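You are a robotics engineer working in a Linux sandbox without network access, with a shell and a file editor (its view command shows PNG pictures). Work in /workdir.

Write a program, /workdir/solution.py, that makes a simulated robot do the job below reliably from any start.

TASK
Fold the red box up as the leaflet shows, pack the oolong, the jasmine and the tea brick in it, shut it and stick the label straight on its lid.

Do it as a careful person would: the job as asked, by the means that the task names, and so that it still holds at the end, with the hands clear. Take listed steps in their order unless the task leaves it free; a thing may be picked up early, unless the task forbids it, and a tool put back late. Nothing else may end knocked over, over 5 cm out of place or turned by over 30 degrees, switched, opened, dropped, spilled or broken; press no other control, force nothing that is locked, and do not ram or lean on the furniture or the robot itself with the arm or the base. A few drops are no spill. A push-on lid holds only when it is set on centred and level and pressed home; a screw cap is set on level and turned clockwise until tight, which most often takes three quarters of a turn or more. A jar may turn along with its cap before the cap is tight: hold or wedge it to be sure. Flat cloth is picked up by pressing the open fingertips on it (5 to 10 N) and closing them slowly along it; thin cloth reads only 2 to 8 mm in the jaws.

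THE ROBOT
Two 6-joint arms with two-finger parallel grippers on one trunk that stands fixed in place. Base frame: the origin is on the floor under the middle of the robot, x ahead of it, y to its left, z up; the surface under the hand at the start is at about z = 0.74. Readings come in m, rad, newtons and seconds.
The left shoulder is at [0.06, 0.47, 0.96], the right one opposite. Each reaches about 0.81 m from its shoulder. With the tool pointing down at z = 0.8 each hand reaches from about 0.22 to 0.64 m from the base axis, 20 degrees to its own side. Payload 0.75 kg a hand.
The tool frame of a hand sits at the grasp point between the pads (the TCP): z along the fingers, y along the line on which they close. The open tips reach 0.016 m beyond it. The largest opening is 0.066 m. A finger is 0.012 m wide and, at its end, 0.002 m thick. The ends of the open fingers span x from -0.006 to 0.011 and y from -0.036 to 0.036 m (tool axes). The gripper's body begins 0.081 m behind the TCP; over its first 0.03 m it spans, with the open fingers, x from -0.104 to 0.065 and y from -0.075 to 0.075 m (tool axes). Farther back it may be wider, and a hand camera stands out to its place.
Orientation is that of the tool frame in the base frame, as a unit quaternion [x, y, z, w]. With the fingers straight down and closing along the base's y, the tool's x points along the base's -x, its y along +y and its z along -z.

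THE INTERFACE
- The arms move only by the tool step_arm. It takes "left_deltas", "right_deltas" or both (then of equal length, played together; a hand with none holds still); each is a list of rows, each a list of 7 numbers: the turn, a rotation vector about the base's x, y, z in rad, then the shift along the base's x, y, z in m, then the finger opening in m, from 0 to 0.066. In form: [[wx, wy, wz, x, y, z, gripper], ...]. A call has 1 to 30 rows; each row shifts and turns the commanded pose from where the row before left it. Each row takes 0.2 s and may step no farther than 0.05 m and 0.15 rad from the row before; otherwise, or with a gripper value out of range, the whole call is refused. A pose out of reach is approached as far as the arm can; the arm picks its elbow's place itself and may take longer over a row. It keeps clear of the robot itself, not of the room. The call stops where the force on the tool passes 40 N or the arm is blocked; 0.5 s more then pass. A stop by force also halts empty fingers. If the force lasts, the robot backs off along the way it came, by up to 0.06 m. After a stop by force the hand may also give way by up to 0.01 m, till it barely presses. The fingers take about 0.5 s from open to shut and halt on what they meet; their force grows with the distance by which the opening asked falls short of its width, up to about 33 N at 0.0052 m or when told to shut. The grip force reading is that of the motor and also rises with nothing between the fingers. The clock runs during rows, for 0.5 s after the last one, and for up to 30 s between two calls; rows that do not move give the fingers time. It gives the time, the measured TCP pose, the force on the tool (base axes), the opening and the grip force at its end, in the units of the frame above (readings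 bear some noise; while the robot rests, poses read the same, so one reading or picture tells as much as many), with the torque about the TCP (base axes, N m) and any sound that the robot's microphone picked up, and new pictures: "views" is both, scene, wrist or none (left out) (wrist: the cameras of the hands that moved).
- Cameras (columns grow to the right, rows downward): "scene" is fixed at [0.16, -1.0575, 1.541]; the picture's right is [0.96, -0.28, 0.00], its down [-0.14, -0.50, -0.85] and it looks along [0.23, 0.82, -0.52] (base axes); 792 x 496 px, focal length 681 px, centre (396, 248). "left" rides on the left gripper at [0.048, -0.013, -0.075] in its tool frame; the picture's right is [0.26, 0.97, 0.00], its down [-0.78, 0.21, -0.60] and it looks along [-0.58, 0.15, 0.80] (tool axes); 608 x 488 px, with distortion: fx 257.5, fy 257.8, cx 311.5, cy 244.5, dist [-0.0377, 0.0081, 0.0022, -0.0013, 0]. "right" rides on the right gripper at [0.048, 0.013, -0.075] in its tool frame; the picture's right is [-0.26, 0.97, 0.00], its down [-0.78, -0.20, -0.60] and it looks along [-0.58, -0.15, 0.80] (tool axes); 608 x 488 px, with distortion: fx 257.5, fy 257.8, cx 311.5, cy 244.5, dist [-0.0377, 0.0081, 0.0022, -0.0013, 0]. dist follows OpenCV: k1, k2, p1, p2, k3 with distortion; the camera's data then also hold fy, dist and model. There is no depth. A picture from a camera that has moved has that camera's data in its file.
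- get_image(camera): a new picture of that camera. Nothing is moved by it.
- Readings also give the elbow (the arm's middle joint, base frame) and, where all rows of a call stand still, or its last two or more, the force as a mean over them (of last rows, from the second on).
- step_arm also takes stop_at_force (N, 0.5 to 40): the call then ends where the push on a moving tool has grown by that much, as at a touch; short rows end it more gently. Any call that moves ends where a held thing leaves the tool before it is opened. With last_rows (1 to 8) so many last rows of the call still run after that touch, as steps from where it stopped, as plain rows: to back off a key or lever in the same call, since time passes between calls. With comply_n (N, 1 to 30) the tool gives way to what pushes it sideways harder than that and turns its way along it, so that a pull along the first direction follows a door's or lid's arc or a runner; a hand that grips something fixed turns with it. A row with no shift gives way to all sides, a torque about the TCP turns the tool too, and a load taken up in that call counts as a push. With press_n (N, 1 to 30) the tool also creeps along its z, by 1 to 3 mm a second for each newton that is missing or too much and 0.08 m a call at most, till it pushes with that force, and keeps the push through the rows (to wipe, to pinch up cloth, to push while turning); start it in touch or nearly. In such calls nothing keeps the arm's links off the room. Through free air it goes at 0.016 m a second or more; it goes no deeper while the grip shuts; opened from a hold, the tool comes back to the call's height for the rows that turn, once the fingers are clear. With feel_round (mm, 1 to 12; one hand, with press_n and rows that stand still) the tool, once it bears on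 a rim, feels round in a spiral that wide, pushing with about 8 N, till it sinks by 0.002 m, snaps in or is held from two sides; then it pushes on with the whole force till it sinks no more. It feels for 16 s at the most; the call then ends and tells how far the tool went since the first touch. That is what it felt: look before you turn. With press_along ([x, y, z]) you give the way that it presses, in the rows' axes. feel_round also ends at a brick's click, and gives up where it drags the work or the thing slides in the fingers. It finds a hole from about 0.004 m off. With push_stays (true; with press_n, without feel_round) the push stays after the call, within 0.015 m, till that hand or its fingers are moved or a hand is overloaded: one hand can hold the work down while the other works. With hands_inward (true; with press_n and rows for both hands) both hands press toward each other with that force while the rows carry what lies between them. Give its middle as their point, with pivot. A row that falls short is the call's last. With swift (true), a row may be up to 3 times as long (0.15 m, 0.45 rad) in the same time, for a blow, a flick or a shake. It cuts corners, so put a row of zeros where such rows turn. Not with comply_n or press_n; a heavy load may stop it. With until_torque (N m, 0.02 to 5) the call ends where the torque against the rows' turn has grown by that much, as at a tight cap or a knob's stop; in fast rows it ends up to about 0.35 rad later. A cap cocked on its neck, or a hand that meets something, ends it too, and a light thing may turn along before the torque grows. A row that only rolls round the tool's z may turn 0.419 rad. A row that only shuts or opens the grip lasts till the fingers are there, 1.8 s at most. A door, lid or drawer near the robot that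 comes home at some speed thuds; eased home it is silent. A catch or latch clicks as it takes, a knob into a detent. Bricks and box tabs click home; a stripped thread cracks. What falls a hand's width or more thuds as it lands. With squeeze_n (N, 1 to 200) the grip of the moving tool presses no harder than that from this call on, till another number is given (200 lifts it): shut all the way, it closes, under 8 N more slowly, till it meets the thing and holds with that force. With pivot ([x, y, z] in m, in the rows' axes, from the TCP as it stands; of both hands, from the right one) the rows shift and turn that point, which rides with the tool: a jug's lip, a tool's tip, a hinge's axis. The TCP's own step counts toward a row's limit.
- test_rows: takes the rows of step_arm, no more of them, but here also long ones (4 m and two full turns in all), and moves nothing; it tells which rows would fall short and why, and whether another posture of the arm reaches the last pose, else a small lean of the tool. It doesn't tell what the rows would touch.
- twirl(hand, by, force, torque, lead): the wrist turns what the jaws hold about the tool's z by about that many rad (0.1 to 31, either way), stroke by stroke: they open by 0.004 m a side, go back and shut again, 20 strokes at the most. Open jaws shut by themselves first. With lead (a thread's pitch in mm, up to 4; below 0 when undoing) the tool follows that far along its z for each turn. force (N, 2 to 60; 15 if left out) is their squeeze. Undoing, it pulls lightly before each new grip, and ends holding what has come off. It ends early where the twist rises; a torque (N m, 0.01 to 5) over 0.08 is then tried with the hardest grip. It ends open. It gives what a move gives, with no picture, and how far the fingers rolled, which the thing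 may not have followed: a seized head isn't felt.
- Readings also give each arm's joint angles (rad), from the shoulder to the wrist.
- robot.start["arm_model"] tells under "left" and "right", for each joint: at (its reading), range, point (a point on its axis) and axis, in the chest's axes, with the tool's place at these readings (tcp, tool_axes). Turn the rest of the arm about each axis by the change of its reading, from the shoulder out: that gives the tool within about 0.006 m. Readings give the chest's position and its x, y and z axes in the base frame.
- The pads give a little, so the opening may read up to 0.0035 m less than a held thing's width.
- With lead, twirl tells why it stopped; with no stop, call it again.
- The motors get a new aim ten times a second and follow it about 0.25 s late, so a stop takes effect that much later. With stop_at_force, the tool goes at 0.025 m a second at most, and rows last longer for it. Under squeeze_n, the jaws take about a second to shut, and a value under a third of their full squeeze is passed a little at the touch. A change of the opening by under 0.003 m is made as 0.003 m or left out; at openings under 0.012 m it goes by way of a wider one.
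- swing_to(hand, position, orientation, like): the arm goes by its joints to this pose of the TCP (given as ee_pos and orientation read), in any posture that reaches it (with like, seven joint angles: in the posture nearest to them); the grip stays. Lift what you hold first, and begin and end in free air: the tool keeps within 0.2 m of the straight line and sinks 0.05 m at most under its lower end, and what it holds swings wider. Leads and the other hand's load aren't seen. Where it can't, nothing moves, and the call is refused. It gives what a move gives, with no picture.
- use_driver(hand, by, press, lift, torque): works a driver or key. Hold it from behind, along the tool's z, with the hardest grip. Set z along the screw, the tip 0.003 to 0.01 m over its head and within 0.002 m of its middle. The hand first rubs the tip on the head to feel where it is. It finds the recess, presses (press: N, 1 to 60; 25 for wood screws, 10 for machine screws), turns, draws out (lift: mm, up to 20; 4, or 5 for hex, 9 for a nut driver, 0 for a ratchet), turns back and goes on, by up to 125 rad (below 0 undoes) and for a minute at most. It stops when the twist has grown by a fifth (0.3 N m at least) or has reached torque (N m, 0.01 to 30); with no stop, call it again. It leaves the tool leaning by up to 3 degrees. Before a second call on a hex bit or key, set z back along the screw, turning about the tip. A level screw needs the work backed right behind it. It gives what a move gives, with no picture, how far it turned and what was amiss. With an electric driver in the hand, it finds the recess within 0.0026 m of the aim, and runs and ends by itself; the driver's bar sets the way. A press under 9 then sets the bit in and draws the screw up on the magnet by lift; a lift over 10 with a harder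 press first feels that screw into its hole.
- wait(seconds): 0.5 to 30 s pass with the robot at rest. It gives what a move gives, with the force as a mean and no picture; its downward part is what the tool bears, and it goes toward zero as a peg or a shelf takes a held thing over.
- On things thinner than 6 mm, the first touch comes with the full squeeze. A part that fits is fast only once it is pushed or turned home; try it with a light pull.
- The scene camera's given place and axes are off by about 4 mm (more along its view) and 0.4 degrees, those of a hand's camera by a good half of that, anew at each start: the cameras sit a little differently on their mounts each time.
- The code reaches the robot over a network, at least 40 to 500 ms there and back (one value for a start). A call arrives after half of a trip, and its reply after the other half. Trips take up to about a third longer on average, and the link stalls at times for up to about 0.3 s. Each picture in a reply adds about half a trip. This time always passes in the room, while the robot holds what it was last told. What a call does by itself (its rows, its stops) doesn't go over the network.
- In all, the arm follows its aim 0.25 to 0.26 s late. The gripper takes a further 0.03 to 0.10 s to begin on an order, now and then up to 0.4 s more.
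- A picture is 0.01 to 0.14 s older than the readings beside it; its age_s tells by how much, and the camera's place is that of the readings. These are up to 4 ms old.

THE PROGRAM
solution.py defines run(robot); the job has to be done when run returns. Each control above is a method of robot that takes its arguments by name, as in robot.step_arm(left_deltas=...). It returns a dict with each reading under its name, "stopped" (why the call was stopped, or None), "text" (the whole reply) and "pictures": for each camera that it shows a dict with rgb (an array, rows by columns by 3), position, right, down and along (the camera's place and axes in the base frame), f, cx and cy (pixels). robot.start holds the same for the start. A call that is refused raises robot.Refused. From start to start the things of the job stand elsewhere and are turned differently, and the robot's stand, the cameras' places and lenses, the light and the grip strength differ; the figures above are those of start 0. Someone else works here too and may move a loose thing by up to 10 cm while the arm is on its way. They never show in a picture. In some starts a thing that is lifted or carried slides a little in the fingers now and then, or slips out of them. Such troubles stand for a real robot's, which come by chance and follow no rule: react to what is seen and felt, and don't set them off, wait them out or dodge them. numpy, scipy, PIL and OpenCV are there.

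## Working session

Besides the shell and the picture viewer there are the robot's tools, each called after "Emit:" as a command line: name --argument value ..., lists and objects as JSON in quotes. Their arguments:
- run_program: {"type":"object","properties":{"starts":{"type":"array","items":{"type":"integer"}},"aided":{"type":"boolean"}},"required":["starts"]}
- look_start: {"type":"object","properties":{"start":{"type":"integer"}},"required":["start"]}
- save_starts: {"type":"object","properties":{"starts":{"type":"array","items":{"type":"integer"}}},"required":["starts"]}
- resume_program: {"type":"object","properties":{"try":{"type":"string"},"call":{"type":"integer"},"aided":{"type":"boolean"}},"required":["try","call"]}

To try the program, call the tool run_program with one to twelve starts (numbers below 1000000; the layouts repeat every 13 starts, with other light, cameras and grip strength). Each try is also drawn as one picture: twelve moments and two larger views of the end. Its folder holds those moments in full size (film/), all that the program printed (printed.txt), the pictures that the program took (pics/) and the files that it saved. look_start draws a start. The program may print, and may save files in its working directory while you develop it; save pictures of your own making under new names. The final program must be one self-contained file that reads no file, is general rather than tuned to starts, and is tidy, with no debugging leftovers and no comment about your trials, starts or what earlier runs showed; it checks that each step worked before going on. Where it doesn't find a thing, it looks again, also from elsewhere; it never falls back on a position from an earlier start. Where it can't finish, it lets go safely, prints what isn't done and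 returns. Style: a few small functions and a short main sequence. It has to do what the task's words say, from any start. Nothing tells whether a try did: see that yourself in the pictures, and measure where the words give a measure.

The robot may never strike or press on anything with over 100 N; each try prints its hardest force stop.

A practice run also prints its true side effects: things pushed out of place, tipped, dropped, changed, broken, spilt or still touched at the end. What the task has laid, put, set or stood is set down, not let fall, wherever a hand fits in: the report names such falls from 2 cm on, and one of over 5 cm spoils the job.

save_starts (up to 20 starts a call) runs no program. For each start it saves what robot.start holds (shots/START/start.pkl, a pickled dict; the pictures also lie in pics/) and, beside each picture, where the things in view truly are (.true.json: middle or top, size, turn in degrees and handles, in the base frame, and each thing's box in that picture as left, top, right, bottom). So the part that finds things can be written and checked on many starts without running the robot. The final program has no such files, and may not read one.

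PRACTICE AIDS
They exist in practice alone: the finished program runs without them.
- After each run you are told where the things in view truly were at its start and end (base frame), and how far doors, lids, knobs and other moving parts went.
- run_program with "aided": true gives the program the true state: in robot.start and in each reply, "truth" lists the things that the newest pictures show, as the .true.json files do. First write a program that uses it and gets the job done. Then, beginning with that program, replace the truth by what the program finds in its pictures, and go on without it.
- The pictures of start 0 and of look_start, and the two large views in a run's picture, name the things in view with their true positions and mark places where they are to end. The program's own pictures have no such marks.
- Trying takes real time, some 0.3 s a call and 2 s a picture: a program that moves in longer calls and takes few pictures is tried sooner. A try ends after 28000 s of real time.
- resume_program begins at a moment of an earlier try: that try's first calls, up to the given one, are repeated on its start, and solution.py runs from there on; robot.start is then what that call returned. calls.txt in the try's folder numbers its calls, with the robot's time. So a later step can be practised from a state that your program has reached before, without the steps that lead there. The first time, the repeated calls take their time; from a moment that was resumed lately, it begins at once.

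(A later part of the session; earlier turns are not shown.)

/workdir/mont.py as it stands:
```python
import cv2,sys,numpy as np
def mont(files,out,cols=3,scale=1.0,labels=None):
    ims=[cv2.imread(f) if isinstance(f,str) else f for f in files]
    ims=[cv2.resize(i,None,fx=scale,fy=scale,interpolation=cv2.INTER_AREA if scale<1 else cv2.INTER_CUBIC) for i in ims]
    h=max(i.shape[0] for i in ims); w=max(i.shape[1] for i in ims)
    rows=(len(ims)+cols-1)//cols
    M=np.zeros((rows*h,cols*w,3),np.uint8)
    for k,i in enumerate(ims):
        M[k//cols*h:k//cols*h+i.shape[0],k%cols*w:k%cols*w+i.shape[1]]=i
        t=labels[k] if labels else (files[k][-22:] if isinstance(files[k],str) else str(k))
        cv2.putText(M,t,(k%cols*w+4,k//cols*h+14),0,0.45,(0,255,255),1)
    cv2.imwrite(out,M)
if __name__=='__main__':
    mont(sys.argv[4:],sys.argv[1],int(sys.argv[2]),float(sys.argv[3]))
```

```bash
cd /workdir && for k in 27 32; do echo == $k; sed -n '/STEP 5/,/STEP 6/p' runs/085_start$k/log.txt | sed 's/box(\([^)]*\)) err/B(\1)E/; s/fear[LR]=[0-9]* //g; s/bear[LR]=[0-9]* //g' | awk '/poke/{n++; if(n%3)next}1' | cut -c1-175; done
```

```text
== 27
329 STEP 5 rolling the side walls in
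329  > centre_box
331   see 0.78 l back=78/78 B(367 62 -94)E(2 -5 0)
334  > raise_side right
345  * raised innerR=22 outerR=84 B(363 65 -94)E(5 -6 -0) l(-67 49 87)e(-0 -3 -1)w2.0 r(91 -18 85)e(2 1 -1)w2.0
348  > fork_side right
351   see 0.80 r outerR=47/47 topR=3/0 innerR=25/31 B(361 66 -95)E(2 -3 1)
358  * fork innerR=73 topR=39 B(361 67 -95)E(2 -4 1) l(-66 55 87)e(-2 -3 -1)w1.7 r(86 -1 44)e(-1 6 6)w45.8
360  > latch_side right
364   see 0.96 l B(359 70 -96)E(-1 -1 0)
367  * bent back=85 front=85 innerR=70 topR=84 B(359 70 -97)E(-1 -1 1) l(62 -17 14)e(-2 1 -1)w6.4 r(90 1 40)e(-3 2 6)w45.2
373  * poke back=85 front=85 innerR=68 topR=93 B(359 69 -97)E(-1 0 1) l(69 -17 14)e(-3 1 0)w5.8 r(90 1 39)e(-3 1 5)w45.8
375  * down back=85 front=85 innerR=68 topR=93 B(359 68 -97)E(-1 1 1) l(71 -17 14)e(-1 1 0)w6.1 r(91 0 37)e(-2 1 3)w46.1
377  * down back=85 front=85 innerR=68 topR=93 B(358 68 -97)E(0 1 1) l(71 -17 14)e(-1 1 0)w6.1 r(92 1 38)e(-2 1 3)w46.7
379  * down back=85 front=85 innerR=68 topR=93 B(357 68 -96)E(1 1 0) l(71 -17 14)e(-1 1 0)w6.1 r(93 1 37)e(-0 1 3)w47.0
381  * down back=85 front=85 innerR=68 topR=94 B(357 68 -96)E(1 1 0) l(71 -18 13)e(-1 0 -1)w6.1 r(93 1 37)e(0 1 2)w47.6
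383  * down back=85 front=85 innerR=68 topR=94 B(357 68 -96)E(1 1 0) l(71 -17 14)e(-0 1 -0)w6.1 r(94 0 36)e(1 1 2)w48.4
385  * back back=85 front=85 innerR=66 topR=95 B(357 68 -96)E(1 1 0) l(55 -21 14)e(-0 -3 -1)w6.7 r(94 1 36)e(1 1 2)w48.1
394   fit 0.87 outerR=85/nan topR=75/56 innerR=80/39 back=86/nan front=88/nan B(361 87 -99)E(6 -5 -0) !fearL=82/94
394  > centre_box
404  * rim  l(-55 -51 38)e(-0 0 0)w2.3
410   fit 0.87 front=88/nan back=86/nan B(366 61 -94)E(8 -5 1) !fearL=82/94 !outerR=90/52 !topR=93/56 !innerR=86/39
412   see 0.69 r back=82/81 B(366 61 -94)E(2 -4 -1)
418  > raise_side left
420   see 0.95 l innerL=18/19 B(360 59 -94)E(3 -3 0)
429  * raised innerL=21 innerR=39 outerL=86 topR=56 B(361 58 -94)E(2 -2 0) l(-93 -15 83)e(-4 1 -3)w1.7 r(70 53 89)e(3 -2 1)w1.7
432  > fork_side left
435   see 0.91 l outerL=50/48 topL=3/-0 innerL=23/26 B(356 58 -93)E(3 -1 -1)
442  * fork innerL=97 innerR=39 lid=3 outerR=51 topL=16 topR=56 B(356 56 -93)E(3 1 -1) l(-87 -3 43)e(-0 4 5)w45.5 r(72 56 88)e(4 -3 0)w2.0
444  > latch_side left
449  * bent back=87 front=86 innerL=134 topL=21 B(356 54 -92)E(5 -1 -2) l(-90 -5 41)e(2 4 7)w45.8 r(-64 -18 15)e(-0 0 0)w5.8
455  * poke back=87 front=86 innerL=130 topL=36 B(357 54 -92)E(4 -1 -2) l(-90 -6 40)e(2 4 5)w46.4 r(-71 -17 14)e(1 1 0)w5.2
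461  * poke back=87 front=86 innerL=124 topL=50 B(358 54 -91)E(3 -1 -3) tilt2 l(-90 -6 38)e(2 3 4)w46.4 r(-76 -16 12)e(2 2 -2)w4.9
463  * down back=87 front=86 innerL=122 topL=53 B(358 54 -91)E(3 -1 -3) tilt3 l(-90 -6 38)e(1 3 4)w46.7 r(-77 -17 12)e(1 1 -1)w5.5
465  * down back=87 front=84 innerL=108 topL=70 B(358 54 -91)E(3 -1 -3) tilt4 l(-91 -7 36)e(1 3 2)w47.3 r(-78 -19 12)e(-1 -1 -2)w5.5
467  * down back=87 front=84 innerL=108 topL=70 B(358 54 -91)E(3 -1 -3) tilt4 l(-91 -6 36)e(0 3 2)w48.1 r(-79 -20 12)e(-1 -2 -2)w5.5
469  * down back=87 front=84 innerL=108 topL=70 B(358 55 -91)E(3 -2 -3) tilt4 l(-92 -6 36)e(-0 3 2)w49.0 r(-79 -20 12)e(-1 -2 -2)w5.5
471  * down back=87 front=84 innerL=108 topL=70 B(358 55 -91)E(3 -2 -3) tilt4 l(-93 -7 36)e(-1 2 2)w49.3 r(-80 -20 13)e(-2 -2 -1)w5.5
473  * back back=87 front=83 innerL=108 topL=70 B(357 55 -91)E(4 -2 -3) tilt4 l(-93 -7 35)e(-1 2 1)w49.3 r(-56 -18 14)e(-1 0 -1)w5.8
481   fit 0.81 outerL=50/nan topL=74/40 innerL=83/76 back=89/nan front=85/nan B(364 31 -86)E(8 -1 1) !outerR=90/42 !topR=93/56 !innerR=86/39
483   see 0.70 r back=84/83 B(364 31 -86)E(3 -1 -1)
486  > fork_side left
489   see 0.78 l outerL=50/51 topL=74/40 innerL=83/75 B(362 28 -86)E(3 -1 -0)
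495  * fork innerL=76 innerR=39 outerR=42 topL=66 topR=56 B(362 26 -85)E(3 1 -1) l(-86 -7 39)e(1 -0 1)w45.8 r(70 54 86)e(4 0 -2)w2.0
497  > latch_side left
501   see 0.92 r B(365 24 -84)E(0 -6 -2)
504  * bent back=85 front=83 innerL=86 topL=68 B(365 24 -83)E(0 -6 -3) l(-93 -7 39)e(3 0 5)w45.2 r(-64 -17 14)e(0 1 -0)w6.1
510  * poke back=84 front=82 innerL=94 outerR=42 topL=76 B(365 23 -83)E(0 -5 -3) l(-93 -6 39)e(3 0 5)w45.2 r(-75 -19 16)e(-3 -1 3)w6.1
516  * poke back=84 front=82 innerL=98 outerR=42 topL=74 B(365 24 -83)E(0 -6 -3) l(-93 -6 38)e(2 1 4)w45.2 r(-78 -19 15)e(0 -1 1)w5.5
520  * down back=84 front=82 innerL=102 topL=72 B(365 24 -84)E(0 -6 -2) l(-93 -6 38)e(2 0 4)w45.8 r(-80 -18 15)e(0 0 1)w5.2
522  * down back=84 front=82 innerL=102 topL=72 B(365 24 -84)E(0 -6 -2) l(-94 -6 38)e(2 1 4)w46.4 r(-80 -18 14)e(-0 0 1)w5.5
524  * down back=84 front=82 innerL=102 outerR=42 topL=72 B(365 24 -84)E(0 -6 -2) l(-94 -6 38)e(1 1 3)w47.3 r(-80 -18 14)e(-0 0 1)w5.5
526  * down back=84 front=82 innerL=102 outerR=42 topL=72 B(365 24 -84)E(0 -6 -2) l(-95 -6 37)e(1 1 3)w48.1 r(-81 -18 15)e(-1 -0 1)w5.5
528  * down back=84 front=82 innerL=102 outerR=42 topL=72 B(365 24 -84)E(0 -6 -2) l(-96 -6 36)e(0 1 2)w48.7 r(-81 -18 15)e(-1 -0 1)w5.5
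530  * back back=84 front=82 innerL=100 topL=73 B(364 24 -84)E(1 -6 -2) l(-96 -6 36)e(-0 1 2)w48.7 r(-55 -17 12)e(1 1 -3)w6.1
540   fit 0.80 outerL=73/nan topL=75/42 innerL=80/76 back=81/nan front=85/82 B(376 4 -77)E(3 -0 0) !outerR=90/42 !topR=93/56 !innerR=86/39
542   fit 0.59 back=82/82 B(376 4 -77)E(-2 2 -0) !outerR=90/42 !topR=93/56 !innerR=86/39
542   see 0.62 r back=82/82 B(376 4 -77)E(-2 2 -0)
548  > fork_side left
551   see 0.79 l outerL=74/52 topL=75/42 innerL=80/75 B(371 -2 -77)E(-0 6 0)
557  * fork innerL=76 innerR=39 outerL=77 outerR=42 topL=44 topR=56 B(372 -4 -77)E(-1 8 0) l(-86 -8 42)e(1 -1 4)w45.5 r(75 54 87)e(7 -0 -1)w1.7
559  > latch_side left
566  * bent back=85 front=84 innerL=113 topL=40 B(376 5 -72)E(-4 -4 -5) l(-88 -9 38)e(2 -2 4)w47.3 r(-61 -10 20)e(3 8 5)w6.4
570  * poke back=85 front=84 innerL=118 topL=48 B(374 4 -73)E(-2 -3 -4) tilt3 l(-88 -11 38)e(3 -4 3)w47.3 r(-71 -12 20)e(-2 6 6)w6.1
576  * poke back=85 front=83 innerL=121 outerR=43 topL=54 B(374 4 -73)E(-2 -3 -4) tilt4 l(-88 -12 37)e(2 -4 3)w47.0 r(-77 -12 18)e(-1 6 4)w6.1
582  * poke back=85 front=83 innerL=118 topL=62 B(375 4 -72)E(-3 -3 -5) tilt6 l(-88 -10 37)e(2 -3 2)w46.7 r(-79 -11 16)e(2 7 3)w5.5
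584  * down back=85 front=82 innerL=103 topL=77 B(375 5 -72)E(-3 -4 -5) tilt6 l(-89 -11 34)e(1 -4 0)w46.7 r(-81 -11 16)e(1 7 2)w5.8
585 SOUND heard: click
586  * down back=85 front=82 innerL=100 topL=80 B(374 5 -73)E(-2 -4 -4) tilt6 l(-89 -11 34)e(1 -4 0)w47.3 r(-81 -11 15)e(1 7 1)w5.5
588  * down back=86 front=83 innerL=96 topL=85 B(373 6 -73)E(-1 -5 -4) tilt6 l(-91 -11 34)e(-0 -4 -1)w47.6 r(-82 -12 15)e(0 6 1)w5.5
590  * down back=87 front=84 B(372 6 -74)E(-0 -5 -3) tilt6 l(-91 -12 33)e(-1 -5 -2)w48.1 r(-82 -11 15)e(0 7 1)w5.8
592  * down back=87 front=84 B(371 6 -74)E(1 -5 -3) tilt6 l(-92 -12 32)e(-1 -4 -2)w48.4 r(-83 -13 14)e(-1 5 0)w5.8
594  * back back=87 front=85 innerL=86 topL=94 B(368 5 -75)E(4 -4 -2) tilt6 l(-92 -13 32)e(-2 -5 -2)w48.4 r(-57 -16 16)e(-1 2 2)w6.4
604   fit 0.76 outerL=83/nan topL=75/93 innerL=80/nan back=90/nan front=91/88 B(384 11 -64)E(6 -5 -0) !outerR=90/42 !topR=93/52 !innerR=86/36
604  > centre_box
606   see 0.91 l front=87/88 B(384 11 -64)E(8 0 -1)
613  * rim  l(-55 -52 37)e(-0 -0 -1)w2.3
619   fit 0.82 front=91/nan back=93/nan B(367 56 -94)E(13 -4 -0) !outerR=90/42 !topR=93/52 !innerR=86/36
621   see 0.92 l front=87/90 B(367 56 -94)E(9 -3 -0)
628  * rim  l(-54 -51 37)e(1 0 -1)w2.3
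634   fit 0.82 front=93/nan back=93/nan B(366 57 -94)E(14 -4 -0) !outerR=90/42 !topR=93/52 !innerR=86/36
634 STEP 6 packing the tea
== 32
380 STEP 5 rolling the side walls in
380  > centre_box
387  > raise_side right
389   see 0.95 r innerR=21/23 B(389 50 -94)E(0 -1 -0)
395  * raised innerR=19 outerR=87 B(387 50 -94)E(2 -1 -0) l(-66 47 88)e(-2 -3 0)w1.9 r(95 -22 84)e(4 -1 -2)w1.9
398  > fork_side right
401   see 0.88 r outerR=49/49 topR=3/-1 innerR=24/26 B(386 52 -95)E(-2 1 1)
405  * fork innerR=97 topR=18 B(388 58 -96)E(-4 -5 2) l(-68 55 88)e(-7 -0 -0)w1.9 r(87 -1 43)e(0 6 5)w45.9
407  > latch_side right
411   see 0.97 l B(387 62 -97)E(-6 -6 2)
414  * bent back=85 front=85 innerR=132 topR=27 B(387 62 -97)E(-6 -6 2) l(62 -18 13)e(-2 0 -1)w5.4 r(87 0 41)e(-3 3 6)w45.9
420  * poke back=85 front=85 innerR=126 topR=45 B(387 62 -97)E(-6 -6 2) tilt2 l(70 -17 14)e(-2 1 0)w5.1 r(86 -0 39)e(-4 2 5)w46.7
424  * down back=85 front=85 innerR=121 topR=55 B(385 62 -97)E(-4 -6 2) tilt3 l(74 -19 13)e(0 -1 -1)w5.1 r(87 -2 38)e(-3 1 4)w47.0
425 SOUND heard: click
426  * down back=85 front=83 innerR=100 topR=80 B(384 61 -97)E(-3 -5 2) tilt6 l(77 -22 14)e(3 -4 -0)w5.4 r(89 -3 35)e(-1 -0 0)w46.7
428  * down back=86 front=84 B(383 61 -96)E(-2 -5 1) tilt6 l(77 -22 13)e(3 -4 -1)w5.4 r(89 -3 34)e(-1 -1 -0)w47.3
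430  * down back=86 front=85 innerR=87 topR=94 B(381 60 -96)E(0 -4 1) tilt7 l(79 -22 14)e(5 -4 -0)w5.4 r(89 -5 32)e(-1 -3 -2)w47.5
432  * down back=87 front=85 innerR=85 topR=95 B(380 60 -96)E(1 -4 1) tilt9 l(79 -23 14)e(5 -5 -0)w5.7 r(90 -7 30)e(0 -5 -4)w48.1
434  * back back=87 front=87 innerR=85 topR=95 B(379 59 -96)E(2 -3 1) tilt8 l(59 -21 14)e(3 -3 -1)w5.7 r(90 -9 30)e(0 -6 -5)w48.1
443   fit 0.93 outerR=89/89 topR=75/93 innerR=80/86 back=89/nan front=93/nan B(400 58 -108)E(-0 -3 0)
443  > centre_box
455  * rim  l(-53 -52 38)e(2 -0 0)w2.4
461   fit 0.92 front=90/nan back=92/nan B(390 43 -94)E(4 -5 0)
463   see 0.85 r back=88/88 B(390 43 -94)E(0 -3 -1)
467  > raise_side left
469   see 0.96 l innerL=19/20 B(391 42 -94)E(-0 -3 -1)
476  * raised innerL=16 topR=93 B(391 44 -94)E(-0 -5 -1) tilt3 l(-94 -22 84)e(-5 0 -2)w1.9 r(69 49 88)e(2 -1 -0)w1.9
479  > fork_side left
482   see 0.88 l outerL=50/50 topL=3/1 innerL=24/24 B(389 42 -94)E(-2 -3 -1)
486  * fork innerL=61 topL=51 topR=93 B(390 38 -93)E(-3 1 -2) l(-87 -1 44)e(-0 7 6)w46.2 r(71 54 87)e(5 -0 -1)w1.9
488  > latch_side left
492   see 0.97 r B(389 36 -92)E(-5 -1 -2)
495  * bent innerL=61 innerR=86 topL=98 B(389 37 -91)E(-5 -2 -3) l(-90 -2 36)e(1 2 2)w45.4 r(-64 -14 15)e(0 4 0)w5.9
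499  * down innerL=61 innerR=86 topL=98 B(389 38 -91)E(-5 -3 -3) l(-90 -2 36)e(0 1 1)w46.4 r(-66 -13 16)e(2 5 2)w5.4
501  * down innerL=61 innerR=86 topL=98 B(387 38 -92)E(-3 -3 -2) l(-91 -3 35)e(-0 1 1)w47.3 r(-67 -14 16)e(1 4 2)w5.7
503  * down innerL=61 innerR=86 topL=98 B(387 39 -92)E(-3 -4 -2) l(-92 -3 34)e(-1 0 -0)w47.5 r(-67 -14 16)e(1 4 2)w5.7
505  * down innerL=61 innerR=86 topL=98 B(386 39 -92)E(-2 -4 -2) l(-92 -3 34)e(-2 1 -0)w48.3 r(-68 -15 16)e(-0 3 2)w5.7
507  * down innerL=61 innerR=86 topL=98 B(386 39 -92)E(-2 -4 -2) tilt2 l(-95 -3 33)e(-4 -0 -2)w49.1 r(-68 -14 16)e(-1 4 2)w5.9
509  * back innerL=50 innerR=86 topL=98 B(386 39 -92)E(-2 -4 -2) tilt2 l(-95 -3 34)e(-4 1 -1)w49.1 r(-55 -17 10)e(1 1 -5)w6.2
518   fit 0.89 outerL=85/nan topL=75/58 innerL=80/35 back=92/nan front=90/nan B(388 20 -90)E(-1 8 -0)
518  > centre_box
520   see 0.70 l front=88/90 B(388 20 -90)E(3 2 -1)
530  * rim  l(-55 -52 37)e(-0 -1 -1)w2.4
536   fit 0.90 front=88/nan back=94/nan B(389 39 -94)E(7 -5 -0) !innerL=86/34 !topL=93/58 !outerL=90/51
538   see 0.70 l front=87/90 B(389 39 -94)E(4 -2 -0)
548  * rim  l(-55 -54 36)e(-0 -2 -2)w2.4
554   fit 0.90 front=88/nan back=94/nan B(389 42 -94)E(7 -5 -0) !innerL=86/34 !topL=93/58 !outerL=90/51
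554 STEP 6 packing the tea
```

```bash
cd /workdir && F() { sed 's/box(\([^)]*\)) err/B(\1)E/; s/fear[LR]=[0-9]* //g; s/bear[LR]=[0-9]* //g' | awk '/poke|down/{n++; if(n%4)next}1' | cut -c1-165; }; echo == 30; awk '$1>=396&&$1<=470' runs/085_start30/log.txt | F; echo == 31;  awk '($1>=420&&$1<=450)||($1>=560&&$1<=590)' runs/085_start31/log.txt | F;  python3 mont.py v/a.png 1 0.8 runs/085_start27/o0394.jpg runs/085_start32/o0443.jpg
```

```text
== 30
396  > fork_side right
399   fit 0.76 outerR=78/52 topR=75/40 innerR=80/77 B(372 54 -105)E(-9 -13 -1)
399   see 0.77 r outerR=78/52 topR=75/40 innerR=80/77 B(372 54 -105)E(-9 -13 -1)
406  * fork innerR=77 outerR=67 topR=41 B(372 55 -106)E(-9 -14 0) l(-85 54 88)e(-0 -4 -0)w1.7 r(86 -4 41)e(-1 3 3)w45.4
408  > latch_side right
412 STOPPED stopped in row 15 (left hand): the force on the tool passed its limit at 40 N (the readings are from after the
412 FAILED in move from latch_side : stopped in row 15 (left hand): the force on the tool passed its limit at 40 N (the reading l(52 -10 52)e(0 0 0)w5.5 r(89 -1 40)e
412  > back_off left
414  > back_off right
422   fit 0.90 outerR=75/52 topR=20/33 innerR=87/77 back=83/nan front=90/nan B(377 52 -111)E(2 3 1) !fearR=82/96
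429  > fork_side right
432   see 0.82 r outerR=71/52 topR=18/33 innerR=82/76 B(375 55 -111)E(-3 3 -0)
439  * fork innerR=82 outerR=86 topR=55 B(375 60 -112)E(-3 -2 1) l(-72 51 87)e(-5 -4 -1)w1.9 r(87 -6 41)e(0 1 2)w46.0
441  > latch_side right
444   see 0.94 l B(377 62 -114)E(-1 1 4)
447  * bent back=85 front=86 innerR=103 topR=57 B(377 62 -114)E(-1 1 4) tilt2 l(64 -16 15)e(-0 2 -0)w6.1 r(91 -9 39)e(-3 1 5)w45.8
455  * poke back=84 front=84 innerR=108 topR=70 B(378 61 -115)E(-2 2 5) tilt4 l(77 -18 14)e(3 -0 -0)w5.7 r(90 -10 38)e(-4 0 4)w45.8
463  * poke back=84 front=84 innerR=102 topR=78 B(379 60 -116)E(-3 3 6) tilt3 l(79 -17 12)e(-3 1 -2)w5.5 r(90 -10 37)e(-3 0 3)w46.0
466 SOUND heard: click
== 31
428  * raised innerR=24 outerR=84 B(369 38 -94)E(3 2 1) l(-69 49 87)e(-3 -1 -1)w1.8 r(91 -25 86)e(2 -1 -0)w1.9
431  > fork_side right
434   fit 0.79 outerR=44/46 topR=2/-1 innerR=24/29 B(369 38 -94)E(1 24 0)
434 FAILED in see : the box has moved l(-47 50 87)e(-2 -2 -1)w1.8 r(193 -8 87)e(1 -1 -0)w44.2
434  > back_off left
436  > back_off right
443   fit 0.91 outerR=45/46 topR=1/-1 innerR=22/29 back=88/nan front=93/nan B(365 40 -92)E(4 3 0)
566  * poke innerL=125 innerR=86 topL=49 B(370 24 -91)E(-2 4 -2) tilt3 l(-88 -4 38)e(1 2 4)w46.6 r(-78 -15 14)e(2 3 0)w5.5
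569 SOUND heard: click
574  * down innerL=85 innerR=86 topL=96 B(367 25 -91)E(1 3 -2) tilt5 l(-91 -6 33)e(-1 -0 -2)w47.8 r(-82 -18 15)e(-2 -0 1)w6.1
578  * back innerL=85 innerR=86 topL=95 B(365 26 -92)E(3 2 -1) tilt4 l(-91 -7 32)e(-2 -1 -2)w48.4 r(-54 -18 11)e(2 -0 -4)w6.2
579 STOPPED stopped in row 6 (right hand): the force on the tool passed its limit at 40 N (the readings are from after the
579 FAILED in move from latch_side : stopped in row 6 (right hand): the force on the tool passed its limit at 40 N (the reading l(-82 -15 34)e(0 0 0)w45.0 r(-43 -31 
579  > back_off left
581  > back_off right
589   fit 0.92 outerL=97/89 topL=25/93 innerL=85/nan back=93/nan front=89/nan B(357 19 -93)E(5 4 0)
589  > centre_box
```

View /workdir/v/a.png

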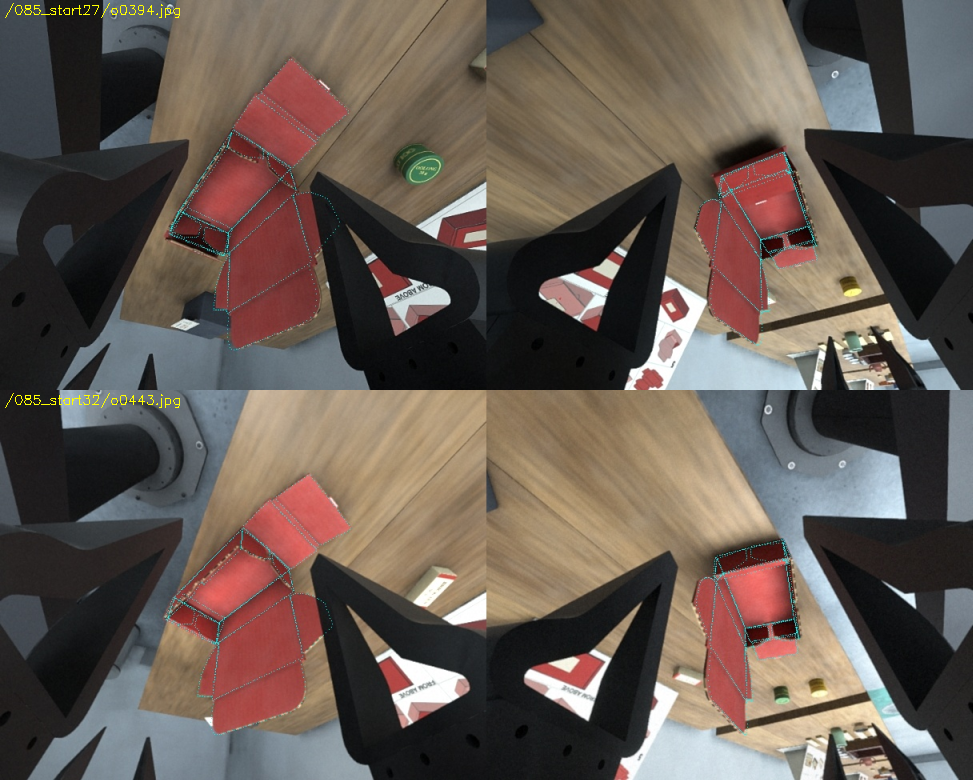

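```bash
cd /workdir && wc -l *.py && cat mk.sh
```

```text
    13 an1.py
    22 an2.py
    30 an3.py
    23 an4.py
    15 an5.py
    41 an6.py
    19 an7.py
    36 base.py
   108 carry.py
     3 chk.py
   259 core.py
   140 dev.py
     8 e.py
     7 ed.py
    40 feas.py
    78 find.py
   100 geo.py
   278 job.py
    23 kin.py
    14 mont.py
    19 off.py
    33 rect.py
    98 room.py
    91 scan.py
    76 shift.py
  1366 solution.py
    30 t.py
     5 t2.py
    17 t_find.py
    15 t_plan.py
    24 t_see.py
   129 vis.py
  3160 total
# mk.sh [extra.py|-] [checkpoint.pkl]
cat core.py vis.py room.py find.py geo.py scan.py shift.py carry.py job.py dev.py > solution.py
python3 -c "
import sys,pickle,zlib,base64
f=sys.argv[1] if len(sys.argv)>1 else None
print('RESUME='+(repr(base64.b64encode(open(f,'rb').read())) if f else 'None'))
if f: print('resume at call',pickle.loads(zlib.decompress(open(f,'rb').read()))['n'],file=sys.stderr)" $2 >> solution.py
[ -f "$1" ] && cat $1 >> solution.py
python3 -c "import ast;ast.parse(open('solution.py').read())"
```

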